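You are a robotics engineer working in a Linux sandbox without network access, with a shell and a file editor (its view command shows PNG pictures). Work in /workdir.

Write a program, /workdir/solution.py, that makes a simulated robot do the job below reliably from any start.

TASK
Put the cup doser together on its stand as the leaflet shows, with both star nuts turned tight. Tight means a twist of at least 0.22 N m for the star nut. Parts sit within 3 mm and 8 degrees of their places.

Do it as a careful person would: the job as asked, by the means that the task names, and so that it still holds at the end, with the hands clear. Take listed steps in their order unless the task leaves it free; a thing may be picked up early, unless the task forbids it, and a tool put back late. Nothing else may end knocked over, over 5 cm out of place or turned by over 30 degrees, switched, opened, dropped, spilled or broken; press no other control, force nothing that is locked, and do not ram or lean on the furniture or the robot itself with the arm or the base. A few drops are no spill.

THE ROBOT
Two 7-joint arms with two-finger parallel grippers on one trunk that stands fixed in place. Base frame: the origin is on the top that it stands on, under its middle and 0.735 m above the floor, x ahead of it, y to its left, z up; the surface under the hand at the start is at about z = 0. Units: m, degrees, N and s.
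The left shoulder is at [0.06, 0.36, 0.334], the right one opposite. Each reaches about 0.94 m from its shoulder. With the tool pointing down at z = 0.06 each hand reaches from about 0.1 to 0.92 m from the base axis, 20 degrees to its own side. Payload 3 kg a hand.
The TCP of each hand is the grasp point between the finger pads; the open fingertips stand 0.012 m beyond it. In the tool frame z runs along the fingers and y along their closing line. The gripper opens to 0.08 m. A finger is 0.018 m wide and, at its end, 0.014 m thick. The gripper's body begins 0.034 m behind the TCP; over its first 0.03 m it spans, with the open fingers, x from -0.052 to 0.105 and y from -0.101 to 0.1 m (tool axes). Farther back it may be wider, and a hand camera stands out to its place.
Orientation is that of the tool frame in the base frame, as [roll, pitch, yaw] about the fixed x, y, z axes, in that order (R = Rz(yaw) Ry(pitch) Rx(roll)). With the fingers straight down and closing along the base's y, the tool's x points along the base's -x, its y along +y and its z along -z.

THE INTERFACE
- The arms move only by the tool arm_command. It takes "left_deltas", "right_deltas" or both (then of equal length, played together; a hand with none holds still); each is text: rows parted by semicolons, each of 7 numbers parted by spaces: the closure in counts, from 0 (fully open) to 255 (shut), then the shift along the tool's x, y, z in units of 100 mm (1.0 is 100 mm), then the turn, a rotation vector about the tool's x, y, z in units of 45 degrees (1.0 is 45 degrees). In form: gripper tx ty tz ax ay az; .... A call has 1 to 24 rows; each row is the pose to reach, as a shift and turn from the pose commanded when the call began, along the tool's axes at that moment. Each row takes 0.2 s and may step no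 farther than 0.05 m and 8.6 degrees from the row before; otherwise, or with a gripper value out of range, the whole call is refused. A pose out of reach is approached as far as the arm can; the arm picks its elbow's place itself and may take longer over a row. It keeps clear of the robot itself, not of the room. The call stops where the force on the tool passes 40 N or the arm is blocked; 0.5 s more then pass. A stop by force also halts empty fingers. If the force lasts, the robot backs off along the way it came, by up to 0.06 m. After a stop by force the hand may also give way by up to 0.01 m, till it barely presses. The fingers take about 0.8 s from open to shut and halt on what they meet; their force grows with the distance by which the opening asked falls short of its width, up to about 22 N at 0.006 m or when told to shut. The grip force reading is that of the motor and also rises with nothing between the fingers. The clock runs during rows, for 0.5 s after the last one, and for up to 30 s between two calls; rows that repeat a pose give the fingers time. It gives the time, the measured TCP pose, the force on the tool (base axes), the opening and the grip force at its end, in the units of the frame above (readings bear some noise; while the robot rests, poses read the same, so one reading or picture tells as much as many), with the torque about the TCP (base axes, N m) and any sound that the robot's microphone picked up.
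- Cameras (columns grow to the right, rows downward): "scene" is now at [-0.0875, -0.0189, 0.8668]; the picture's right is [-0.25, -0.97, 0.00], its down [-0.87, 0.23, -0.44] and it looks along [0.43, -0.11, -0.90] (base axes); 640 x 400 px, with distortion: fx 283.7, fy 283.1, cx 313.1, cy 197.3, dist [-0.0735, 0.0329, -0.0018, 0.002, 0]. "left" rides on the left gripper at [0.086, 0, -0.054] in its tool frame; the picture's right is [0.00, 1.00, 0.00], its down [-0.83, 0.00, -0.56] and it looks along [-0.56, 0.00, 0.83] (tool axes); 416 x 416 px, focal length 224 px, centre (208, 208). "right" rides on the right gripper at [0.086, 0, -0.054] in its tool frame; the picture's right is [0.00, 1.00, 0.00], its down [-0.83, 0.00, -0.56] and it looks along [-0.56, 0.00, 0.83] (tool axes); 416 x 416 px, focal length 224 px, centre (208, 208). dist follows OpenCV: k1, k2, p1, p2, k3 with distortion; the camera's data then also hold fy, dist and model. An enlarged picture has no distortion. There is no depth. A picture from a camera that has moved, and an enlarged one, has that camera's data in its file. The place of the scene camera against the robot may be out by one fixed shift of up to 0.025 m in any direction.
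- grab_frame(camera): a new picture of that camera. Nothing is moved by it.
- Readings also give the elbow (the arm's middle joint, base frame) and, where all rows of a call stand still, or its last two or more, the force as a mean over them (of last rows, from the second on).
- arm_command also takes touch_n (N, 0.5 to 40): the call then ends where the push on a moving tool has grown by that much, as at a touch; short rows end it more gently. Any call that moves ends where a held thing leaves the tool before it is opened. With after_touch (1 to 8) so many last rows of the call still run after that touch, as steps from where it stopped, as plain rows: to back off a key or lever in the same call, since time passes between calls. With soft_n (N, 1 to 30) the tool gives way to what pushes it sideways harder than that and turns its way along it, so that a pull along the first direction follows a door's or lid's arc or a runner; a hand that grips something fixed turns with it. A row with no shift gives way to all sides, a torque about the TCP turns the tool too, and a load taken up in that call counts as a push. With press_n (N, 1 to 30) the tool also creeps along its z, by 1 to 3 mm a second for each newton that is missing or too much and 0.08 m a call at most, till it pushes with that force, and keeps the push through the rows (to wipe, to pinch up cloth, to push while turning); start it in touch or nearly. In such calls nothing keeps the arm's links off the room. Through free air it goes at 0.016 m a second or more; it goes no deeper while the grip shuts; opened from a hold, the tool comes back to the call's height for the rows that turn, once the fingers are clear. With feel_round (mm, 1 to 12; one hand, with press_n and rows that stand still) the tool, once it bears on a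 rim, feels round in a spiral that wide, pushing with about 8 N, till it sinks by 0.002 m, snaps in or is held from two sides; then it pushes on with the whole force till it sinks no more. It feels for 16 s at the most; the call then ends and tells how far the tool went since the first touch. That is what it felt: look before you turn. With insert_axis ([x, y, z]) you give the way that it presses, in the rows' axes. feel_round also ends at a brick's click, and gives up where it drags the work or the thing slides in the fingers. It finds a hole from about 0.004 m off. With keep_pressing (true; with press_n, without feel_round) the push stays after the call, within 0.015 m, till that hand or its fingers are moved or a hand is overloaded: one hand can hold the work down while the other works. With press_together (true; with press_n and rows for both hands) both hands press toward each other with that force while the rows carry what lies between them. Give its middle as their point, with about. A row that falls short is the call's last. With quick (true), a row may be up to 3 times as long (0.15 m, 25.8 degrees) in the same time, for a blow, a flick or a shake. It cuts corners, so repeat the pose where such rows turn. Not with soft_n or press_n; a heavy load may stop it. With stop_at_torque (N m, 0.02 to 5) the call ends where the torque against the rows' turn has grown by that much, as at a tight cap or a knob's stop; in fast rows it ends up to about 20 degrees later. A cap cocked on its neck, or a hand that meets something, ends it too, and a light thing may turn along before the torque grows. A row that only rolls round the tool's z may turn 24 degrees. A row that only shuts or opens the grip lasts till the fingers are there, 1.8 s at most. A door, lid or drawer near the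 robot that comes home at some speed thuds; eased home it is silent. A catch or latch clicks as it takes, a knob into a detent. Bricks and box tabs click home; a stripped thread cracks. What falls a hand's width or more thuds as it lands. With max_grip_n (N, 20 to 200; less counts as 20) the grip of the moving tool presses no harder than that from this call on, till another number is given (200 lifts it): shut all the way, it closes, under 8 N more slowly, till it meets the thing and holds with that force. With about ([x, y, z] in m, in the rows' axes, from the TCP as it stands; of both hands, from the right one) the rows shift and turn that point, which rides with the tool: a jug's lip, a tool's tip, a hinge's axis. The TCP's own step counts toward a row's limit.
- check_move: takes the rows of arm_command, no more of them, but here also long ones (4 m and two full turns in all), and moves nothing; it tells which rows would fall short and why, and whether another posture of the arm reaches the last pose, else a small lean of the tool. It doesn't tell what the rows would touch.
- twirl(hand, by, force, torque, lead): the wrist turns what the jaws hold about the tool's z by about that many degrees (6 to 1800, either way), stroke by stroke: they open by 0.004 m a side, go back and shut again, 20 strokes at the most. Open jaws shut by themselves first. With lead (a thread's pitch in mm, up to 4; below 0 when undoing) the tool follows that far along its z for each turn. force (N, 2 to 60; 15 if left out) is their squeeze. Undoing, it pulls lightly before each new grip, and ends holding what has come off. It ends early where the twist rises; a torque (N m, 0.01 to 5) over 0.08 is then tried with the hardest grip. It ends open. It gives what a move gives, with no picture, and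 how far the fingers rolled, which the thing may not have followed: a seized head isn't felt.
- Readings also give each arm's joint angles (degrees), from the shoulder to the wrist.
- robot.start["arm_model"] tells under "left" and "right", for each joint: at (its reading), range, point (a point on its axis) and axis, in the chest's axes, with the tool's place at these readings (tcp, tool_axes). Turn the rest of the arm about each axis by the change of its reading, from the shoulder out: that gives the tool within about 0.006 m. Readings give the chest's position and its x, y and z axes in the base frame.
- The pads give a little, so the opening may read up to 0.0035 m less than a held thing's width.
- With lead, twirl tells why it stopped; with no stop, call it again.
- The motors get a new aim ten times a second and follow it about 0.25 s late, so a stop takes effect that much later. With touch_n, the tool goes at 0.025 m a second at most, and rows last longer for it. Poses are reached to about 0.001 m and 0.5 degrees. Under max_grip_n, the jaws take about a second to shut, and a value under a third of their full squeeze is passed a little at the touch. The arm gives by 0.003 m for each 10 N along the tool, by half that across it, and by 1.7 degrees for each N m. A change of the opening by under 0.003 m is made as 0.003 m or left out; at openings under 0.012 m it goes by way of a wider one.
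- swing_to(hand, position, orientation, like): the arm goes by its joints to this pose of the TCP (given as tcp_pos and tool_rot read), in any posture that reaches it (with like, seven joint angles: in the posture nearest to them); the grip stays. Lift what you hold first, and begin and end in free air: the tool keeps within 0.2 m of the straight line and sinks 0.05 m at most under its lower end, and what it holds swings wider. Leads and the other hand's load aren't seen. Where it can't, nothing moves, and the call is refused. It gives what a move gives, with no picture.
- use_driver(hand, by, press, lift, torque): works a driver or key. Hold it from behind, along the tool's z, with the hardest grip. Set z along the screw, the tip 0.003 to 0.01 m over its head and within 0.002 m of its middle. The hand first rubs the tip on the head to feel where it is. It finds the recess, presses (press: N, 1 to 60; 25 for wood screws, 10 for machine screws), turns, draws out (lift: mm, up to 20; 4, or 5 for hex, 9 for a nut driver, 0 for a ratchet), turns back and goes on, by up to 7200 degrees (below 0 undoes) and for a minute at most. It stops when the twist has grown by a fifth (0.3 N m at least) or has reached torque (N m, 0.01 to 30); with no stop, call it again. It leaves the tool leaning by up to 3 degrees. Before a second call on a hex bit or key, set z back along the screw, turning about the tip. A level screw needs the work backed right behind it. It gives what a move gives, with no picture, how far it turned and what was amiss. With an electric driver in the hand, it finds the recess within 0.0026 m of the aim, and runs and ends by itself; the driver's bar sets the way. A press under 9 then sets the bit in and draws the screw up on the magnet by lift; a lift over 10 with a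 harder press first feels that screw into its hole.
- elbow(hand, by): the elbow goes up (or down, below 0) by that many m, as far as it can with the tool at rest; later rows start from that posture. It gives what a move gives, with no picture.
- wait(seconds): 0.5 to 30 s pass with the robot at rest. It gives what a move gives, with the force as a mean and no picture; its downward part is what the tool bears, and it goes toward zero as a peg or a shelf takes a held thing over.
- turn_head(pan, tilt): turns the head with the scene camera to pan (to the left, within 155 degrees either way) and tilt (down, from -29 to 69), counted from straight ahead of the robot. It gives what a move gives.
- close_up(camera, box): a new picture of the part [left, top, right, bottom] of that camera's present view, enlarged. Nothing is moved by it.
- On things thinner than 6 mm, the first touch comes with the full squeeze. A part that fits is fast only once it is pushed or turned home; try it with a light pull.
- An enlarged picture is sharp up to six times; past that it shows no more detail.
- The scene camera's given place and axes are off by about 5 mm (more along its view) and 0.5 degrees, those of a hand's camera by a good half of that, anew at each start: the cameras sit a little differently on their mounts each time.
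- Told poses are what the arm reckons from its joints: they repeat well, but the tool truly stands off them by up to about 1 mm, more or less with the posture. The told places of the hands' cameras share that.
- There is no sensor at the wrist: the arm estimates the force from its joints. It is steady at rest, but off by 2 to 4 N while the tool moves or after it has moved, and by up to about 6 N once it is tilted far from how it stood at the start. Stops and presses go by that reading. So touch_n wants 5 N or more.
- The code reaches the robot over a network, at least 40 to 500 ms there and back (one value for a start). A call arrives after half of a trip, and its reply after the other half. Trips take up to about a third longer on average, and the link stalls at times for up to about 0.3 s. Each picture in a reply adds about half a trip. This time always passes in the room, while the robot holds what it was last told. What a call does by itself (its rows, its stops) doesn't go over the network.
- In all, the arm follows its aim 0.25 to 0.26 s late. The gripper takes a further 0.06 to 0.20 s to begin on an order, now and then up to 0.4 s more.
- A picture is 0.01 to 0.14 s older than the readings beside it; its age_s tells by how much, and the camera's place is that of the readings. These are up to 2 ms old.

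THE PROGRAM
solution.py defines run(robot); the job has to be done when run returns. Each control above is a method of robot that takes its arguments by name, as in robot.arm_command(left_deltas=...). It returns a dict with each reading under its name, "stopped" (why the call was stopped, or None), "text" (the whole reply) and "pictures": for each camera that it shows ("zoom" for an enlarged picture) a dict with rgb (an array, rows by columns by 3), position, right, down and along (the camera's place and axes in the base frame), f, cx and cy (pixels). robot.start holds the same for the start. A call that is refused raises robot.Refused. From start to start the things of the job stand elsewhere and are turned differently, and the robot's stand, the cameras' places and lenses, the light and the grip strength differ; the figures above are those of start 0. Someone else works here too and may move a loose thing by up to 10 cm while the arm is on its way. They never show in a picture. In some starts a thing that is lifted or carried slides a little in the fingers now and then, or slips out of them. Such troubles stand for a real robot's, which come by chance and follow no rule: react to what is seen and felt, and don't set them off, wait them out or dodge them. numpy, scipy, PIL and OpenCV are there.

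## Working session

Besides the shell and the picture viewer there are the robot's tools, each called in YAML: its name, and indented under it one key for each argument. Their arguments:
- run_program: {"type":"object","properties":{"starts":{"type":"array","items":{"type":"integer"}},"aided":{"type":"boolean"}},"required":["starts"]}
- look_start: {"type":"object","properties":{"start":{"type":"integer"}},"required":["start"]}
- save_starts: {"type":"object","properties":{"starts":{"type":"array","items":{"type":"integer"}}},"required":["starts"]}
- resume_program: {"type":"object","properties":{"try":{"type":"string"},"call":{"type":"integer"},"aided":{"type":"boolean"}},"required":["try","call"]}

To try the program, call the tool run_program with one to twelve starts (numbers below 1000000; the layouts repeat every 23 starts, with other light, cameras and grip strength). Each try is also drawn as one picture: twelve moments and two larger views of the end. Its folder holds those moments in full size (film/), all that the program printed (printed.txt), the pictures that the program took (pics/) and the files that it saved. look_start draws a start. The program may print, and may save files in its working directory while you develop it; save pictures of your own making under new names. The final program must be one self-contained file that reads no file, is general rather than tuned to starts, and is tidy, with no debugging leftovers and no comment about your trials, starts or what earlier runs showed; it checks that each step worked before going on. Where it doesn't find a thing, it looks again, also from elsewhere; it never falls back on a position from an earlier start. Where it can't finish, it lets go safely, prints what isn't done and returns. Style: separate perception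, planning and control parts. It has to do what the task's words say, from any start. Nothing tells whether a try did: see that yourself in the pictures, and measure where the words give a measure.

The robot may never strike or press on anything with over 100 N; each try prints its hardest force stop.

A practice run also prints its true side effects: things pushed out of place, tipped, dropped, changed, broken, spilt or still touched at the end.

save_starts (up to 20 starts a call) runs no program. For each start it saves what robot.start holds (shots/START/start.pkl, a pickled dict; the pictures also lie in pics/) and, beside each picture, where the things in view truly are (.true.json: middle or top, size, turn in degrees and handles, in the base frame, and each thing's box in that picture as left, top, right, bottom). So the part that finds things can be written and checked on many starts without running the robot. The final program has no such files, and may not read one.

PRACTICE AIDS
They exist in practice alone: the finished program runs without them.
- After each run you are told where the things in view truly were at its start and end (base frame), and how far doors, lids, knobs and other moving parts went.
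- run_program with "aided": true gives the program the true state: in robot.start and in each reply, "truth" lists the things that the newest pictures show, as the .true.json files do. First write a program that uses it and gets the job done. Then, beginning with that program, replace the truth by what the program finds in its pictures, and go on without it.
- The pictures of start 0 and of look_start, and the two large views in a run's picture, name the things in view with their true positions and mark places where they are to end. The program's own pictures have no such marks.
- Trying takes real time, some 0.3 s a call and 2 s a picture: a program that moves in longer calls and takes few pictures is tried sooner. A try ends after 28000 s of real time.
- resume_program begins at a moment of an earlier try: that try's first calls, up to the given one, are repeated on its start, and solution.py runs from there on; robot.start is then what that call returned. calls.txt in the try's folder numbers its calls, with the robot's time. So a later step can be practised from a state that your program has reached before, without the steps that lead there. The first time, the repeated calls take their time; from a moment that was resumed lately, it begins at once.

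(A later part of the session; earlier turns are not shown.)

```bash
cd /workdir && cat src/p3_planning.py
```

```text
# --------------------------------------------------------------------------------------
# Planning
# --------------------------------------------------------------------------------------

CAMERA = np.array([0.086, 0, -0.054])       # a hand's camera and its line of sight, in the tool frame
SIGHT = np.array([-0.5624, 0, 0.8269])
FINGERTIP = 12 * MM                         # beyond the TCP
RELEASE = 3 * MM                            # how far each finger opens to let go
FIRST_TURN = 240                            # of a nut, before the fingers let go of it
AWKWARD = 18                                # a cost from which a better way is worth looking for
PARKED = np.array([-90, 5, 0, 95, 0, 80, 0.0])


def about_z(angles):
    cos, sin, zero = np.cos(angles), np.sin(angles), np.zeros_like(angles)
    return np.stack([cos, -sin, zero, sin, cos, zero, zero, zero, zero + 1], -1).reshape(*np.shape(angles), 3, 3)


def about_y(angles):
    cos, sin, zero = np.cos(angles), np.sin(angles), np.zeros_like(angles)
    return np.stack([cos, zero, sin, zero, zero + 1, zero, -sin, zero, cos], -1).reshape(*np.shape(angles), 3, 3)


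def pointing_down(yaw, tilt=0.0):
    """A tool orientation. With no yaw its camera is on the robot's side; tilt lowers the camera."""
    return turn(z=yaw) @ turn(y=180 - tilt)


class Chain:
    """The kinematics of one arm; the left arm mirrors the right one."""
    LOW = np.array([-164, -99, -164, 6, -164, -33, -209.0])
    HIGH = np.array([164, 99, 164, 174, 164, 179, 119.0])
    UPPER_ARM, FOREARM, HAND = np.array([[0.0825, 0, 0.316], [-0.0825, 0, 0.384], [-0.088, 0, 0.207]])

    def __init__(self, side):
        mirror = 1 if side == 'right' else -1
        self.shoulder = np.array([0.06, -0.36 * mirror, 0.334])
        self.signs = np.array([mirror, 1] * 3 + [mirror])

    def forward(self, joints):
        """The tool's pose, and points along the middle of the arm."""
        q = np.radians(joints * self.signs)
        upper = about_z(q[0]) @ about_y(q[1]) @ about_z(q[2])
        fore = upper @ about_y(q[3])
        hand = fore @ about_z(q[4]) @ about_y(q[5])
        elbow = self.shoulder + upper @ self.UPPER_ARM
        wrist = elbow + fore @ self.FOREARM
        links = np.vstack([elbow, np.linspace(elbow + fore[:, 0] * self.FOREARM[0], wrist, 6)])
        return make_pose(wrist + hand @ self.HAND, hand @ about_z(q[6])), links

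    def postures(self, pose):
        """Joint angles that reach a pose clear of the mast, for many angles of the last joint."""
        q7 = np.radians(np.arange(self.LOW[6], self.HIGH[6], 1.5)) * self.signs[6]
        hand = pose[:3, :3] @ about_z(-q7)
        reach = pose[:3, 3] - hand @ self.HAND - self.shoulder
        a, b = np.linalg.norm(self.UPPER_ARM), np.linalg.norm(self.FOREARM)
        bend = np.arcsin(self.UPPER_ARM[0] / a) - np.arcsin(self.FOREARM[0] / b)
        local = np.einsum('nji,nj->ni', hand, reach)
        found = []
        with np.errstate(invalid='ignore'):
            q4 = np.arccos(((reach ** 2).sum(1) - a * a - b * b) / (2 * a * b)) + bend
            fore = self.UPPER_ARM @ about_y(q4) + self.FOREARM
            spread = np.arccos(fore[:, 2] / np.hypot(local[:, 0], local[:, 2]))
            for q6 in np.arctan2(-local[:, 0], local[:, 2]) + [spread, -spread]:
                turned = np.einsum('nij,nj->ni', about_y(q6), local)
                q5 = np.arctan2(fore[:, 1], fore[:, 0]) - np.arctan2(turned[:, 1], turned[:, 0])
                upper = hand @ about_y(-q6) @ about_z(-q5) @ about_y(-q4)
                forearm = self.shoulder + np.linspace(upper @ self.UPPER_ARM, reach, 7)
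                clear = np.hypot(forearm[..., 0] - mast_x(forearm[..., 2]), forearm[..., 1]).min(0) > 0.125
                found += [np.c_[np.arctan2(k * upper[:, 1, 2], k * upper[:, 0, 2]), k * np.arccos(upper[:, 2, 2]),
                                np.arctan2(k * upper[:, 2, 1], -k * upper[:, 2, 0]), q4, q5, q6, q7][clear]
                          for k in (1, -1)]
            joints = np.degrees(np.vstack(found)) * self.signs
            joints[:, :6] = (joints[:, :6] + 180) % 360 - 180
            return joints[(self.slack(joints) > 2) & (np.abs(joints[:, [2, 4]]).max(1) < 100)]

    def swing(self, start, end, step=0.04, angle=7.5):
        """The tool's poses after the start of a swing by the joints, easing in and out."""
        poses = [self.forward(joints)[0] for joints in np.linspace(start, end, 25)]
        rows = np.cumsum([0] + [max(np.divide(apart(a, b), (step, angle))) + 1e-6 for a, b in zip(poses, poses[1:])])
        speeds = np.r_[0.3, 0.65, np.ones(max(0, int(np.ceil(rows[-1] - 1.9)))), 0.65, 0.3]
        shares = np.interp(np.cumsum(speeds) / speeds.sum() * rows[-1], rows, np.linspace(0, 1, 25))
        return [self.forward(start + share * (end - start))[0] for share in shares]

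    def shoulder_gap(self, joints):
        """The room that is left to the shoulder of the other arm, as that is parked."""
        tool, links = self.forward(joints)
        hand = apply(tool, [(0, 0.07, -0.09), (0, -0.07, -0.09), (0, 0, -0.16), (0, 0, -0.22), (0, 0, -0.28)])
        offsets = np.vstack([links, hand]) - self.shoulder * (1, -1, 1)
        offsets[:, 0] -= np.clip(offsets[:, 0], -0.105, 0.105)
        return (np.linalg.norm(offsets, axis=1) - np.repeat([0.172, 0.126], [len(links), len(hand)])).min()

    def slack(self, joints):
        return np.minimum(joints - self.LOW, self.HIGH - joints).min(-1)

    @staticmethod
    def swivel(joints):
        """How far the plane of the arm leans from the vertical."""
        return np.degrees(np.arcsin(np.sin(np.radians(joints[..., 1:3])).prod(-1)))

    def strain(self, joints):
        """How awkward a posture is: near a joint's limit, twisted or stretched."""
        return (0.3 * np.maximum(15 - self.slack(joints), 0) + 0.1 * np.maximum(55 - joints[..., 3], 0)
                + 0.8 * np.maximum(np.abs(self.swivel(joints)) - 22, 0)
                + np.abs(joints - (0, 0, 0, 0, 0, 0, -45)) @ (0.006, 0, 0.02, 0, 0.02, 0, 0.006))

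    def posture(self, pose, near=None):
        """The least awkward posture that reaches a pose, or one near to a given posture."""
        options = self.postures(pose)
        if not len(options):
            return None
        cost = self.strain(options) + (0 if near is None else 0.1 * np.linalg.norm(options - near, axis=1))
        return options[cost.argmin()]

    def follow(self, poses):
        """Postures for poses in a row, with no jump between them."""
        joints = []
        for pose in poses:
            posture = self.posture(pose, *joints[-1:])
            if posture is None or (joints and self.jump(joints[-1], posture) > 45):
                return None
            joints.append(posture)
        return np.array(joints)

    @staticmethod
    def jump(a, b):
        """The greatest turn of the upper arm, or of a joint beyond it, between two postures."""
        upper = Rotation.from_euler('ZYZ', [a[:3], b[:3]], degrees=True)
        return max(np.degrees((upper[0].inv() * upper[1]).magnitude()), *np.abs(b - a)[3:])


class Space:
    """The table and everything on it that an arm has to keep clear of."""

    def __init__(self, bodies):
        self.tree = cKDTree(np.vstack([body.surface for body in bodies]))

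    def gap(self, body, limit=0.015):
        near = self.tree.data[self.tree.query_ball_point(body.middle, body.shape.radius + limit)]
        return body.shape.distance(apply(inverse(body.pose), near), limit)

    def tool_gap(self, tool, riders, limit=0.015):
        """The least gap around the bodies that ride with the tool, which are given in its frame."""
        return min(self.gap(rider.moved(tool @ rider.pose), limit) for rider in riders)

    def arm_gap(self, chain, joints):
        """The least gap around an arm's links."""
        links = chain.forward(joints)[1]
        return min(self.tree.query(links)[0].min() - 0.075, links[:, 2].min() - 0.08, chain.shoulder_gap(joints))


def hand_at(opening, pose=np.eye(4)):
    return Body(hand_shape(round(opening, 3)), pose)


@dataclass
class Approach:
    """A straight way in through `poses`, begun in `posture`."""
    side: str
    poses: list
    posture: np.ndarray
    cost: float


def approach(side, space, poses, cost=0.0):
    chain = Chain(side)
    joints = chain.follow(poses) if cost < np.inf else None
    if joints is None or min(space.arm_gap(chain, posture) for posture in joints) < 0:
        return None
    crowding = tightness(min(map(chain.shoulder_gap, joints)), room=0.025)
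    return Approach(side, poses, joints[0], cost + chain.strain(joints).max() + crowding)


def cheapest(options):
    return min((option for option in options if option), key=lambda option: option.cost, default=None)


def tightness(gap, room=0.015):
    """The cost of passing something at a small gap."""
    return 25 * (max(0.0, 1 - gap / room)) ** 2


def way_gap(space, poses, riders):
    """The least gap on the way through poses, tried from its far end, where it is tightest."""
    way = poses[:1] + [pose for a, b in zip(poses, poses[1:]) for pose in between(a, b, 0.03, 15)]
    gap = np.inf
    for pose in reversed(way):
        gap = min(gap, space.tool_gap(pose, riders))
        if gap < 0:
            break
    return gap


def clearance(chain, space, joints, riders):
    tool = chain.forward(joints)[0]
    lowest = min(rider.moved(tool @ rider.pose).lowest for rider in riders)
    return min(space.tool_gap(tool, riders, 0.03), space.arm_gap(chain, joints) + 0.02, lowest - 0.01)


def detours(a, halfway, b):
    """Lists of poses to go by between two others, each with how far along the way it lies; the shortest first."""
    straight = make_pose((a[:3, 3] + b[:3, 3]) / 2, halfway[:3, :3])
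    yield []
    for rise in (0.03, 0.07, 0.12, 0.2):
        up = shift(z=rise)
        first, last = (0, up @ a), (1, up @ b)
        middles = [(0.5, up @ halfway), (0.5, up @ straight)]
        yield from ([middles[0]], [middles[1]], [first], [last], [first, last], [first, middles[1], last])
        for angle in range(0, 360, 60):
            aside = shift(*0.1 * unit(angle), rise)
            middle = (0.5, aside @ straight)
            yield from ([middle], [(0, aside @ a)], [(1, aside @ b)], [first, middle, last])


def route(chain, space, start, end, riders):
    """The postures to swing through from one posture to another, over or around whatever is in the way."""
    ends = [(chain.forward(joints)[0], clearance(chain, space, joints, riders) - 3 * MM) for joints in (start, end)]

    def clear(first, second, margin):
        count = int(np.abs(second - first) @ (0.6, 0.6, 0.4, 0.5, 0.25, 0.25, 0.12) / 1.3) + 2
        for share in sorted(np.linspace(0, 1, count), key=lambda share: abs(share - 0.5)):
            joints = first + share * (second - first)
            tool = chain.forward(joints)[0]
            needed = min(margin, *(gap + 0.12 * apart(tool, pose)[0] for pose, gap in ends))
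            if clearance(chain, space, joints, riders) < needed:
                return False
        return True

    for margin in (0.025, 0.012):
        for detour in detours(ends[0][0], chain.forward((start + end) / 2)[0], ends[1][0]):
            stops = [start, *(chain.posture(pose, start + share * (end - start)) for share, pose in detour), end]
            if all(stop is not None for stop in stops) and all(clear(*pair, margin) for pair in zip(stops, stops[1:])):
                return stops[1:]
    return None


def hidden_share(points, tool, bodies):
    """How much of the points the bodies hide from the camera of a tool at that pose."""
    eye = apply(tool, CAMERA)
    return np.any([body.shape.hides(apply(inverse(body.pose), points), apply(inverse(body.pose), eye), 0)
                   for body in bodies], axis=0).mean()


def viewpoints(space, point, distance, bodies):
    """The clear poses from which a hand's camera sees the table around a point, with their costs."""
    around = point + at_height(0.06 * unit(np.arange(0, 360, 45)), 0)
    found = []
    for yaw, tilt in itertools.product(range(0, 360, 30), (-20, 0, 15)):
        tool = pointing_down(yaw, tilt)
        tool = shift(*point - apply(tool, CAMERA + distance * SIGHT)) @ tool
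        if space.tool_gap(tool, [hand_at(0.08)], 0.04) > 0.035:
            found.append((10 * hidden_share(around, tool, bodies) + 0.03 * abs(tilt + 15), tool))
    return found


@dataclass
class Grip:
    """A way to take a part: the poses above it, just over it and around it."""
    poses: list
    width: float
    opening: float
    cost: float


def holds(part, makeshift):
    """Where the fingers can close on a part: a point on a face, the way into it, the hand's yaws and the width."""
    kind, tipped, axis = part.kind, lean(part.pose), part.pose[:3, 2]
    bottom, top = apply(part.pose, [(0, 0, 0), (0, 0, kind.shape.height)])
    radius = kind.shape.blocks[0].surface[:, 0].max()
    around = range(0, 360, 30 if kind is NUT else 10 if makeshift else 15)
    if kind is SCRAPER:
        yield from scraper_holds(part, radius, makeshift)
    else:
        if tipped < 135:
            yield top, -axis, (0, 180) if tipped > 45 else around, kind.width
        if tipped > 45:
            yield bottom, axis, (0, 180) if tipped < 135 else around, 2 * radius
    if lying(part.pose):
        # Lengthwise it is taken by the top of its rims, so that no finger gets into its bore.
        yield (bottom + top) / 2 + (0, 0, radius), np.array([0, 0, -1]), (90, 270), kind.shape.height


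def scraper_holds(part, radius, makeshift):
    """The scraper is fitted by the sides of its hub, and rolled upright by the faces of it that its arm leaves free."""
    bottom, (across, along, axis) = part.pose[:3, 3], part.pose[:3, :3].T
    if lying(part.pose):
        up = across * np.sign(across[2])
        yield bottom + 5 * MM * axis + radius * up, -up, (0, 180), SCRAPER.width
        return
    face, inward = (bottom + SCRAPER.shape.height * axis, -axis) if axis[2] > 0 else (bottom, axis)
    yield face, inward, (90, 270), SCRAPER.width
    if makeshift and axis[2] > 0:
        yield from ((face + y * MM * along, inward, (90, 270), 14 * MM) for y in (-30, -55))
    if makeshift:
        yield from ((face + x * MM * across, inward, (0, 180), SCRAPER.width) for x in (-13.6, 13.6))


def grip_at(part, space, point, inward, attitude, width):
    """The roomiest clear grip on a point of a part; `attitude` turns the tool and shifts it aside."""
    tipped, tilt = lean(part.pose), 180 - lean(attitude)
    for play, overlap, cost in ((7 * MM, part.kind.overlap, 0), (4 * MM, part.kind.overlap, 4), (4 * MM, 5.5 * MM, 8)):
        opening = min(width + 2 * play, 0.08)
        hand = hand_at(opening)
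        tool = shift(*point + inward * overlap / 2) @ attitude @ shift(z=overlap / 2 - FINGERTIP)
        tool = shift(z=max(0, 2 * MM - hand.moved(tool).lowest)) @ tool
        x, _, z = apply(inverse(tool), point + inward * 3.5 * MM)
        if abs(x) > 7.5 * MM or z > FINGERTIP - 0.5 * MM or space.tool_gap(tool, [hand]) < 3 * MM:
            continue
        near = tool @ shift(z=-overlap - 0.012 - 0.0003 * tilt - 0.012 * lying(part.pose))
        above = near @ shift(z=-max(0.05, 0.115 - near[2, 3]))
        gap = way_gap(space, [above, near, tool], [hand])
        load = part.moved(inverse(tool) @ part.pose)
        if (gap > 3 * MM and hand.shape.distance(load.surface, 1) > 1.5 * MM
                and (way_gap(space, [above, near], [load]) > 0 or space.gap(part) < 0)):
            if tipped > 45:
                cost += unrest(part.kind, standing(load, width))
            return Grip([above, near, tool], width, opening, cost + tightness(gap))
    return None


def grips(part, space, slant=None):
    """The clear ways to take a part from above. With a slant they are makeshifts, for putting it down elsewhere."""
    tilt, aside = slant or (0, 0)
    tipped = leaning(part)
    found = []
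    for number, (point, inward, yaws, width) in enumerate(holds(part, makeshift=slant is not None)):
        for yaw in yaws:
            attitude = tipped @ pointing_down(bearing(inverse(tipped) @ part.pose) + yaw, tilt) @ shift(aside * MM)
            grip = grip_at(part, space, point, inward, attitude, width)
            if grip:
                grip.cost += 2 * number + slant_cost((tilt, aside))
                found.append(grip)
    return found


def slant_cost(slant):
    tilt, aside = np.abs(slant)
    return 0.1 * tilt + 0.6 * max(0, tilt - 42) + aside


# Tilts of the tool, each with a shift along its x axis in millimetres; the best first.
SLANTS = sorted(itertools.product((0, -10, 10, -17, 17, -24, 24, -32, 30, -42, -52, -61, -68), (0, -5.5, 5.5)),
                key=slant_cost)


def held_squarely(load):
    """Whether a part sits upright in the middle of the fingers."""
    top = apply(load.pose, (0, 0, load.shape.height))
    return lean(load.pose) > 168 and np.hypot(*top[:2]) < 8 * MM and top[2] < FINGERTIP - 3 * MM


def unrest(kind, pose):
    """The cost of letting go of a part in a pose: for how it will lie, and for how far it has to topple."""
    tilt = abs(nearest_rest(kind, pose))
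    toppling = abs(lean(pose) - tilt) + (90 * abs(pose[2, 1]) if kind is SCRAPER else 0)
    return 0.5 * tilt + 0.4 * toppling + 5 * max(0, toppling - 16)


def standing(load, width):
    """The pose, as near to upright as the hand allows, in which its load can be left on the table."""
    hand = hand_at(width + 0.014, inverse(load.pose))
    needed = np.degrees(np.arctan2(-load.pose[0, 2], -load.pose[2, 2]))
    options = []
    for tilt in np.arange(-75, 66, 3) + needed % 3:
        pose = grounded(load.kind, pointing_down(0, tilt) @ load.pose)
        depth = max(0, 1.5 * MM - hand.moved(pose @ hand.pose).lowest)
        options.append((unrest(load.kind, pose) + 0.05 * abs(tilt) + 1e5 * depth, pose))
    pose = min(options, key=lambda option: option[0])[1]
    return shift(*-pose[:2, 3]) @ pose


def fittings(seat, place, space, held):
    """The clear ways to bring a part, held at `held` in the tool's frame, to its place.

    Each is a cost and the tool's poses above the stand, at the mouth of the seat, and as far down as the hand can go;
    for a nut, those of its first turn follow.
    """
    kind = seat.kind
    hand = hand_at(kind.width + 2 * RELEASE)
    found = []
    for yaw in headings_alike(kind):
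        seated = place @ turn(z=yaw) @ inverse(held)
        for short in np.arange(0, seat.depth - 0.012, 0.002):
            gap = space.tool_gap(shift(z=short) @ seated, [hand])
            if gap > 2.5 * MM:
                poses = [shift(z=z) @ seated for z in (0.145 - place[2, 3], seat.depth + 3 * MM, short)]
                if kind is NUT:
                    poses += [poses[1] @ turn(z=angle) for angle in range(30, FIRST_TURN + 1, 30)]
                gap = way_gap(space, poses, [hand])
                if gap > 2.5 * MM:
                    found.append((tightness(gap) + 1000 * short, poses))
                break
    return found


def headings_alike(kind):
    return np.arange(0, 360, 360 / kind.symmetry if kind.symmetry and kind is not NUT else 15)


@dataclass
class Pick:
    part: Body
    grip: Grip
    way: Approach
    onward: float = 0.0     # the cost of fitting the part with this grip

    @property
    def cost(self):
        return self.way.cost + self.onward

    @property
    def held(self):
        return inverse(self.grip.poses[-1]) @ self.part.pose


class Planner:
    """Chooses arms, grips and places."""

    def __init__(self, workplace, arms):
        self.workplace, self.arms = workplace, arms
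        self.dead_ends = []     # arms, and poses that they failed to get to

    def effort(self, arm, pose):
        """What it costs to get an arm to a pose."""
        if any(other is arm and close(pose, failed, 0.012, 12) for other, failed in self.dead_ends):
            return np.inf
        distance, angle = apart(arm.pose, pose)
        return 4 if arm.parked else min(2.0, 40 * distance + angle / 10) + 2 * distance

    def view(self, point, distance):
        """A pose from which a hand's camera sees the table around a point."""
        space = self.workplace.space()
        options = viewpoints(space, point, distance, self.workplace.bodies())
        return cheapest(approach(arm.side, space, [tool], cost + self.effort(arm, tool))
                        for arm in self.arms.values() for cost, tool in options)

    def calibration(self, arm):
        """Poses that roll a hand half round above the stand, with a swerve toward the post."""
        stand, space = self.workplace.stand.pose, self.workplace.space()
        rolls = np.arange(0, 181, 30)
        places = apply(stand, at_height(np.outer(np.sin(np.radians(rolls)), (0.07, 0)), 0.19))
        options = []
        for first, offset in itertools.product(range(0, 360, 30), ((0, 0, 0), (0.03, 0.06, 0), (0.03, -0.06, 0))):
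            poses = [shift(*place + offset) @ pointing_down(first + roll) for place, roll in zip(places, rolls)]
            options.append(approach(arm.side, space, poses, 30 * np.linalg.norm(offset) + self.effort(arm, poses[0])))
        return cheapest(options)

    def ways_out(self, arm):
        """The short, clear ways by which a hand can get away from the robot's trunk; the straightest first."""
        space, tool = self.workplace.space(), arm.pose
        goals = [shift(*0.08 * unit(angle), rise) @ tool for angle in (0, 45, -45, 90, -90) for rise in (0.03, 0.08)]
        return [between(tool, goal, 0.02, 7) for goal in goals if way_gap(space, [tool, goal], arm.riders) > 2 * MM]

    def picks(self, part, arm, space, options):
        ways = [(grip, approach(arm.side, space, grip.poses, grip.cost + self.effort(arm, grip.poses[0])))
                for grip in options]
        return sorted((Pick(part, grip, way) for grip, way in ways if way), key=lambda pick: pick.cost)

    def fitting(self, arm, seat, held, space, fitted=None):
        place = self.workplace.place(seat, fitted)
        mouth = apply(place, at_height(0.014 * unit(np.arange(0, 360, 30)), seat.depth + 2 * MM))
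        bodies = self.workplace.fixtures(fitted)[1:]
        return cheapest(approach(arm.side, space, poses, cost + 8 * hidden_share(mouth, poses[1], bodies)
                                 + self.effort(arm, poses[0])) for cost, poses in fittings(seat, place, space, held))

    def direct_pick(self, part, seat, fitted=None):
        """A pick from which the same arm can bring the part to its seat."""
        space = self.workplace.space(part, fitted)
        options, best = grips(part, space) if lean(part.pose) < 45 else [], None
        for arm in self.arms.values():
            for pick in self.picks(part, arm, space, options)[:2]:
                fitting = self.fitting(arm, seat, pick.held, space, fitted)
                if fitting:
                    pick.onward = fitting.cost
                    best = cheapest([best, pick])
                    break
        return best

    def any_pick(self, part):
        """A pick that will at least do for standing the part elsewhere."""
        space, best = self.workplace.space(part), None
        for slant in SLANTS:
            if best and best.cost < slant_cost(slant) + 7:
                break
            options = grips(part, space, slant)
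            for arm in self.arms.values():
                best = cheapest([best, *self.picks(part, arm, space, options)])
        return best

    def in_the_way(self, part):
        """Whether a loose part lies on the stand or on a disc, or would be shut in by the growing doser."""
        workplace = self.workplace
        if any(holds_place(part.middle, 0) for _, holds_place in workplace.supports(part)[1:]):
            return True
        return (np.linalg.norm(part.middle - workplace.stand.middle) < 0.3
                and not grips(part, workplace.space(part, workplace.fitted_before(last_seat(part.kind)))))

    def set_down(self, arm, seat):
        """A way to put the arm's load on a free spot, if possible one from which it can be fitted later."""
        workplace, kind = self.workplace, arm.load.kind
        fitted = workplace.fitted_before(seat)
        space = workplace.space(fitted=fitted)
        spots = list(itertools.product(np.arange(0.15, 0.65, 0.03), np.arange(*workplace.sides + (0.09, -0.09), 0.03)))
        room = space.tree.query(at_height(spots, 0.015))[0] - kind.shape.high[1]
        costs = (np.hypot(*(spots - workplace.stand.pose[:2, 3]).T) + 0.5 * np.hypot(*(spots - arm.pose[:2, 3]).T)
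                 - 4 * np.minimum(room, 0.06))
        hand, left = hand_at(arm.width + 0.014), standing(arm.load, arm.width)
        upright = nearest_rest(kind, left) == 0
        fallbacks = []
        for index in [index for index in np.argsort(costs) if room[index] > 0.025]:
            options = []
            for yaw in range(0, 360, 30):
                tool = shift(*spots[index]) @ turn(z=yaw) @ left @ inverse(arm.load.pose)
                poses = [shift(z=0.09) @ tool, shift(z=0.006) @ tool, tool]
                gap = way_gap(space, poses, [hand, arm.load])
                if gap > 0.008:
                    options.append(approach(arm.side, space, poses, tightness(gap) + self.effort(arm, poses[0])))
            ways = sorted(filter(None, options), key=lambda way: way.cost)
            for way in ways[:1 if upright and kind is not SCRAPER else 4]:
                part = at_rest(arm.load.moved(way.poses[-1] @ arm.load.pose))
                pick = self.direct_pick(part, seat, fitted) if upright else self.any_pick(part)
                if pick and max(way.cost, pick.way.cost / (1 if upright else 2)) < AWKWARD:
                    return way
                fallbacks.append((way.cost + (pick.cost if pick else 1000), way))
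            if len(fallbacks) > 40:
                break
        return min(fallbacks, key=lambda pair: pair[0])[1] if fallbacks else None
```

```bash
cd /workdir && cat t_off.py && cat ed.py && cat src/p4_control.py
```

```text
"""offline harness: job_from(state) builds a Job with a fake robot"""
import sys,time,pickle,glob
src=''.join(open(f).read() for f in sorted(glob.glob('/workdir/src/p[1-9]_*.py'))); exec(src)
np.set_printoptions(precision=3,suppress=True,linewidth=190)
KN={k.name:k for k in KINDS}
def set_joints(job,side,q):
    p=Chain(side).forward(np.array(q,float))[0]; r=job.link.readings
    r[side+'_tcp_pos']=p[:3,3].tolist(); r[side+'_tool_rot']=Rotation.from_matrix(p[:3,:3]).as_euler('xyz',True).tolist(); r[side+'_joint angles']=list(q)
class Fake:
    start={f'{s}_{k}':v for s in('left','right') for k,v in dict(tcp_pos=[0,0,0],tool_rot=[0,0,0],width=0.08).items()}
def job_from(S):
    job=Job(Fake()); w=job.workplace
    for s in job.arms: set_joints(job,s,S.get('joints',{}).get(s,PARKED))
    w.stand=Body(STAND,S['stand']); w.leaflets=[Body(LEAFLET,p) for p in S['leaflets']]; w.loose=[part_at(KN[n],p) for n,p in S['loose']]
    w.fitted={SEATS[i]:p for i,p in S['fitted'].items()}; w.sides=S.get('sides',S['stand'][1,3]+np.array([-0.65,0.61])); w.stale=False; w.far_edge=S['stand'][0,3]+0.38
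    return job
def states(run):
    SS=pickle.load(open(f'/workdir/runs/{run}/log.pkl','rb'))['states']
    if int(run[:3])<=30:
        for S in SS.values():
            R=turn(z=-90); S['loose']=[(n,p@R if n=='scraper' else p) for n,p in S['loose']]
            if 17 in S['fitted']: S['fitted'][17]=S['fitted'][17]@R
    return SS
def sub(path,old,new,count=1):
    s=open(path).read(); assert s.count(old)>=1,(path,old[:70]); open(path,'w').write(s.replace(old,new) if count==0 else s.replace(old,new,count))
def between(path,start,end,new):
    s=open(path).read(); a=s.index(start); b=s.index(end,a) if end else len(s); open(path,'w').write(s[:a]+new+s[b:])
p1,p2,p3,p4,p5=[f'/workdir/src/{n}.py' for n in ('p1_geometry','p2_perception','p3_planning','p4_control','p5_task')]
dev='/workdir/src/dev_tail.py'


# --------------------------------------------------------------------------------------
# Control
# --------------------------------------------------------------------------------------

class Setback(Exception):
    """A step did not work; the job draws back, looks again and takes another run at it."""
    weight = 1      # how many attempts it uses up


class Slip(Setback):
    """A part has left the fingers."""

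    def __init__(self, kind, place):
        super().__init__(f'the {kind.name} slipped out of the fingers')
        self.place = place


class Failure(Setback):
    """A step did not work, even after all that could be done about it."""
    weight = 5


class OutOfReach(Setback):
    """The arm cannot go the way that was chosen."""
    weight = 0.25


class Link:
    """The robot, with its latest readings."""

    def __init__(self, robot):
        self.robot, self.readings = robot, robot.start

    def call(self, control, **arguments):
        try:
            reply = getattr(self.robot, control)(**arguments)
        except self.robot.Refused as refusal:
            raise Setback(f'{control} was refused: {refusal}') from refusal
        if 'left_tcp_pos' in reply:
            self.readings = reply
        return reply

    def close_up(self, camera, box):
        reply = self.call('close_up', camera=camera, box=[int(side) for side in box])
        return Picture.from_reply(reply['pictures']['zoom'])


def closure_for(opening):
    return int(np.clip(round(255 * (1 - opening / 0.08)), 0, 255))


class Arm:
    VIEW, FOCAL = 416, 224
    ROWS = 22

    def __init__(self, link, side):
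        self.link, self.side, self.chain = link, side, Chain(side)
        self.closure = closure_for(self.width)
        self.commanded = self.pose      # rows count from this pose
        self.mount = None               # how the camera truly sits, once that has been measured
        self.load = None                # the part between the fingers, in the tool frame
        self.shut_width = 0.0

    def reading(self, name):
        return self.link.readings[f'{self.side}_{name}']

    @property
    def pose(self):
        rotation = Rotation.from_euler('xyz', self.reading('tool_rot'), True)
        return make_pose(self.reading('tcp_pos'), rotation.as_matrix())

    @property
    def height(self):
        return self.reading('tcp_pos')[2]

    @property
    def stopped(self):
        return bool(self.link.readings.get('stopped'))

    @property
    def joints(self):
        return np.array(self.reading('joint angles'))

    @property
    def width(self):
        return self.reading('width')

    @property
    def parked(self):
        return apart(self.pose, self.chain.forward(PARKED)[0])[0] < 0.03

    @property
    def riders(self):
        return [hand_at(self.width)] + ([self.load] if self.load else [])

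    @property
    def carried(self):
        return self.load.moved(self.pose @ self.load.pose)

    @property
    def fingers(self):
        """What of the hand can hide things from its own camera."""
        return Body(Shape(*hand_at(self.width).shape.blocks[:7]), self.pose)

    def act(self, control, **arguments):
        """A control that finds its own way, after which the tool is commanded to where it stands."""
        reply = self.link.call(control, hand=self.side, **arguments)
        self.commanded = self.pose
        return reply

    def deltas(self, poses):
        """Poses as rows. Their turns run on past half a turn, so that each is reached the short way from the last."""
        rows, turned = [], np.zeros(3)
        for step in inverse(self.commanded) @ np.array(poses):
            vector = rotation_vector(step)
            turned = min(vector, vector * (1 - 360 / (np.linalg.norm(vector) + 1e-9)),
                         key=lambda option: np.linalg.norm(option - turned))
            rows.append(f'{self.closure} ' + ' '.join(f'{number:.5f}' for number in (*step[:3, 3] / 0.1, *turned / 45)))
        return {f'{self.side}_deltas': ';'.join(rows)}

    def can_follow(self, way):
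        """Asks the robot whether the arm would get through the poses."""
        sample = way[::-int(np.ceil(len(way) / self.ROWS))][::-1]
        return f'{self.side} hand would fall short' not in self.link.call('check_move', **self.deltas(sample))

    def rows(self, poses, **options):
        """Plays poses, one to a row. Tells whether the tool got to the last without being stopped."""
        self.link.call('arm_command', **self.deltas(poses), **options)
        arrived = not self.stopped and close(self.pose, poses[-1], 6 * MM, 2.5)
        self.commanded = blend(poses[-1], self.pose, 0.3) if arrived else self.pose
        self.check_load()
        return arrived

    def follow(self, way, **options):
        """Plays any number of poses, catching up where the tool falls a little short. Tells whether it got through."""
        for first in range(0, len(way), self.ROWS):
            part = way[first:first + self.ROWS]
            goal = part[-1]
            if not self.rows(part + [goal], **options):
                if self.stopped or not close(self.pose, goal, 0.04, 10):
                    return False
                if not self.rows(between(self.pose, goal, 0.01, 3) + [goal], **options):
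                    return False
        return True

    def move(self, *poses, step=0.02, **options):
        """Goes along straight lines through the poses. Tells whether it got there."""
        return self.follow([pose for a, b in zip([self.commanded, *poses], poses) for pose in between(a, b, step, 7)],
                           **options)

    def go(self, *poses, step=0.02, **options):
        if not self.move(*poses, step=step, **options):
            raise Setback(f'the {self.side} hand was stopped on its way')

    def rise_to(self, level):
        self.go(at_level(self.commanded, level))

    def settle(self, pose):
        """Goes to a nearby pose as exactly as the arm can."""
        for _ in range(3):
            if not close(self.pose, pose, 0.35 * MM, 0.4):
                self.go(pose, step=0.01)

    def push_down(self, level, step, force, sway_about=None):
        """Lowers the tool toward a level until it meets a force, and leaves it resting there.

        With `sway_about`, it also turns to and fro about that pose's z axis.
        """
        drop = self.commanded[2, 3] - level
        way = between(self.commanded, shift(z=-drop) @ self.commanded, max(step, drop / self.ROWS), 7)
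        if sway_about is not None:
            way = [sway_about @ turn(z=2 * np.sin(row * np.pi / 4)) @ inverse(sway_about) @ pose
                   for row, pose in enumerate(way)]
        self.rows(way + way[-1:], touch_n=force)
        if not self.stopped and self.height > level + 2 * MM:
            self.commanded = way[-1]
            self.rows([at_level(way[-1], self.height)] * 2)

    def feel_way_in(self):
        """Presses the load down on a rim and feels round until it sinks."""
        self.rows([self.commanded] * 3, press_n=8, feel_round=3, insert_axis=(-self.pose[2, :3]).tolist())
        self.commanded = self.pose

    def start_thread(self, degrees):
        """Turns the load clockwise on a stud without letting go. Tells whether a light pull then finds it caught."""
        start = self.commanded
        self.rows([start @ turn(z=angle) for angle in np.arange(0, degrees + 1, 15)], press_n=5)
        resting = self.commanded = at_level(start @ turn(z=degrees), self.height)
        self.rows([shift(z=rise * MM) @ resting for rise in (2, 4, 6, 8, 8)])
        caught = self.height < resting[2, 3] + 2.5 * MM
        self.commanded = shift(z=8 * MM) @ resting
        self.rows([shift(z=2 * MM) @ resting] * 2)
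        return caught

    def swing(self, stops):
        """Swings through postures, bringing the elbow along where rows leave it behind. Tells whether it arrived."""
        postures = [self.joints]
        for stop in stops:
            swivels = self.chain.swivel(np.linspace(postures[-1], stop, 9))
            postures.extend(np.linspace(postures[-1], stop, 2 + int(np.ptp(swivels) / 15))[1:])
        for start, end in zip(postures, postures[1:]):
            way = self.chain.swing(start, end)
            free = self.can_follow(way)
            if not (free and self.follow(way)):
                if free and 'other arm' not in str(self.link.readings.get('stopped')):
                    raise Setback(f'the {self.side} arm was stopped on its way')
                if not self.swing_to(self.chain.forward(end)[0], end):
                    return False
            if np.linalg.norm(self.chain.forward(self.joints)[1][0] - self.chain.forward(end)[1][0]) > 0.07:
                self.straighten(end)
        return True

    def swing_to(self, pose, like):
        """Has the robot go by the joints to a pose, in a posture like the given one. Tells whether it did."""
        try:
            self.act('swing_to', position=pose[:3, 3].tolist(), like=like.tolist(),
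                     orientation=Rotation.from_matrix(pose[:3, :3]).as_euler('xyz', True).tolist())
        except Setback:
            return False
        self.check_load()
        return close(self.pose, pose, 0.01, 3)

    def retreat(self):
        """Goes to the parked posture where no way there is known, from above everything on the table."""
        self.move(at_level(self.commanded, max(self.height, 0.38)), touch_n=20)
        if not self.swing_to(self.chain.forward(PARKED)[0], PARKED):
            raise Setback(f'the {self.side} arm cannot get out of the way')

    def straighten(self, posture):
        """Brings the elbow to where a posture has it, in steps so small that the tool keeps its place."""
        start, pose = self.joints, self.pose
        stray = apart(self.chain.forward((start + posture) / 2)[0], self.chain.forward(start)[0])[0]
        for like in np.linspace(start, posture, 2 + int(np.sqrt(stray / (6 * MM))))[1:]:
            if not self.swing_to(pose, like):
                break

    def open(self, opening):
        self.load = None
        if self.closure != closure_for(opening):
            self.closure = closure_for(opening)
            self.rows([self.commanded])

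    def seize(self, part, width):
        """Shuts the fingers on a part. Tells whether they stopped at its width."""
        held = inverse(self.pose) @ part.pose
        self.closure = 255
        self.rows([self.commanded])
        self.shut_width = self.width
        if abs(self.width - width) < 5 * MM:
            self.load = part.moved(shift(y=-apply(held, part.shape.middle * (0, 0, 1))[1]) @ held)
        return self.load is not None

    def check_load(self):
        if self.load and self.width < self.shut_width - 0.009:
            kind, self.load = self.load.kind, None
            raise Slip(kind, self.pose[:2, 3])

    def look(self, points=None):
        """A picture from the hand's camera, enlarged to the given points."""
        box = [0, 0, self.VIEW, self.VIEW]
        if points is not None:
            offsets = apply(inverse(self.pose), points) - CAMERA
            pixels = (self.VIEW / 2 + self.FOCAL * offsets @ np.c_[(0, 1, 0), np.cross(SIGHT, (0, 1, 0))]
                      / np.maximum(offsets @ SIGHT, 0.01)[:, None])
            half = np.clip(np.ptp(pixels, axis=0).max() / 2 + 14, 45, self.VIEW / 2)
            middle = np.clip((pixels.min(0) + pixels.max(0)) / 2, half, self.VIEW - half)
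            corner = np.round(middle - half)
            box = [*corner, *np.minimum(corner + int(2 * half), self.VIEW)]
        picture = self.link.close_up(self.side, box)
        # The camera is placed by the tool's reading, so that what it sees is in the frame in which the arm moves.
        pose = make_pose(apply(self.pose, CAMERA), picture.pose[:3, :3])
        return picture.seen_from(pose if self.mount is None else pose @ self.mount)

    def twirl(self, degrees, lead, torque):
        """Screws on what is between the fingers. Gives the reason why that stopped early, if it did."""
        self.load = None
        reply = self.act('twirl', by=degrees, lead=lead, torque=torque)
        self.closure = closure_for(self.width)
        return reply['stopped']


class Head:
    VIEWS = [(0, 65), (-15, 60), (15, 60), (0, 50)]     # pan and tilt
    SIZE, TILE = np.array([640, 400]), np.array([213, 133])

    def __init__(self, link):
        self.link, self.views = link, itertools.cycle(self.VIEWS)
        self.error = np.eye(4)      # from the told place of the camera to its true one

    def turn_to_next_view(self):
        pan, tilt = next(self.views)
        self.link.call('turn_head', pan=pan, tilt=tilt)

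    def overview(self):
        return self.link.close_up('scene', (0, 0, *self.SIZE))

    def close_up(self, pixel):
        corner = np.clip(np.round(pixel - self.TILE / 2), 0, self.SIZE - self.TILE)
        return self.link.close_up('scene', (*corner, *corner + self.TILE))

    def tiles(self):
        pictures = [self.close_up(np.array([u, v])) for v in (141, 236) for u in (136, 258, 380, 502)]
        return [picture.seen_from(self.error @ picture.pose) for picture in pictures]
```

```bash
cd /workdir && cat t16.py | head -40; ls runs | sed 's/_start.*//' | sort | uniq -c | tail -15; cat resume.py; cat fn.sh; cat rep.py
```

```text
exec(open('/workdir/t_off.py').read())
SS=states('035_start305'); S=[s for s in SS.values() if s['seat']==19][0]
rng=np.random.default_rng(1)
for tilt in (64,90,180):
  for k in range(4):
    job=job_from(S); w=job.workplace; w.loose=[]
    for s in job.arms: set_joints(job,s,PARKED)
    xy=[(0.61,w.sides[0]+0.12),(0.2,0.1),(0.3,0.35),(0.55,0.3)][k]
    part=part_at(NUT,shift(*xy)@resting(NUT,rng.uniform(0,360),tilt)); out=[]; t=time.process_time()
    for n in range(4):
        w.loose=[part]
        if job.planner.direct_pick(part,SEATS[19]): out.append('FIT'); break
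        pick=job.planner.any_pick(part)
        if not pick: out.append('NO PICK'); break
        arm=job.arms[pick.way.side]; set_joints(job,arm.side,pick.way.posture); job.link.readings[arm.side+'_width']=pick.grip.width; arm.load=part.moved(pick.held); w.loose=[]
        way=job.planner.set_down(arm,SEATS[19]); p=arm.load.moved(way.poses[-1]@arm.load.pose); part=at_rest(p); arm.load=None
        out.append(f'tool {180-lean(pick.grip.poses[-1]):.0f} w{pick.grip.width*1000:.0f} -> lean {lean(p.pose):.0f} rest {lean(part.pose):.0f}')
    print(tilt,np.round(xy,2),out,round(time.process_time()-t))
      4 023
      6 024
      6 025
      1 026
      6 027
      1 028
     12 029
     12 030
      1 031
      1 032
      1 033
      1 034
     12 035
     12 036
     12 037
exec(open('/workdir/t_off.py').read())
S=states(sys.argv[1])
c=[call for call,s in S.items() if s['seat']==int(sys.argv[2])]
call=c[int(sys.argv[3]) if len(sys.argv)>3 else 0]
if len(sys.argv)>4: exec(sys.argv[4],dict(S=S[call]))
old=pickle.load(open('resume.pkl','rb')); pickle.dump([S[call]]+(old[:3] if isinstance(old,list) else []),open('resume.pkl','wb')); print('call',call,'t',S[call]['t'],'of',c,'stale',S[call]['stale'],[(n,p[:2,3].round(2).tolist()) for n,p in S[call]['loose']])
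f () 
{ 
    grep -E "discover|examine|>>|relocate|====|make_room|\] grip|put_down|limit|blocked" runs/$1/dev.txt | awk '/discover/ && /\[\] missing/ {n++; last=$0; next} {if(n){print "   ...",n,"empty, last:",substr(last,index(last,"missing")); n=0} print}' | sed 's/ real=.*//; s/ q \[.*//; s/discover \[\([0-9]*\)[^]]*\]/discover p\1/' | cut -c1-${3:-150}
}
"""rep.py RUNPREFIX: compact report of runs"""
import sys,glob,re
for d in sorted(glob.glob(f'runs/{sys.argv[1]}*'),key=lambda d:int(d.split('start')[1])):
    try: L=open(d+'/dev.txt').read().split('\n')
    except Exception as e: print(d,'no dev'); continue
    seats=[l for l in L if '====' in l]; H=[l.split('HEIGHT ')[1].split(' tcp')[0].split()[-1] for l in L if 'HEIGHT' in l]
    print('##',d,seats[-1].split('====')[1][:40] if seats else None,L[-2][-32:]); print('   H',' '.join(H))
    last=None;n=0;out=[]
    for l in L:
        if any(k in l for k in ('>>','relocate','examine ','make_room','REFUSED','retighten','ROUTE','RETREAT','out of reach','fall short','caught False','Traceback')):
            key=re.sub(r'[\d.\[\]-]+','',l)[:60]
            if key==last: n+=1; continue
            if n: out[-1]+=f' (+{n})'
            last=key;n=0; out.append('   '+re.sub(r' real=.*','',l).replace(' hand out of reach, approached as far as the arm can','')[:150])
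    if n: out[-1]+=f' (+{n})'
    print('\n'.join(out[:int(sys.argv[2]) if len(sys.argv)>2 else 14]))
```

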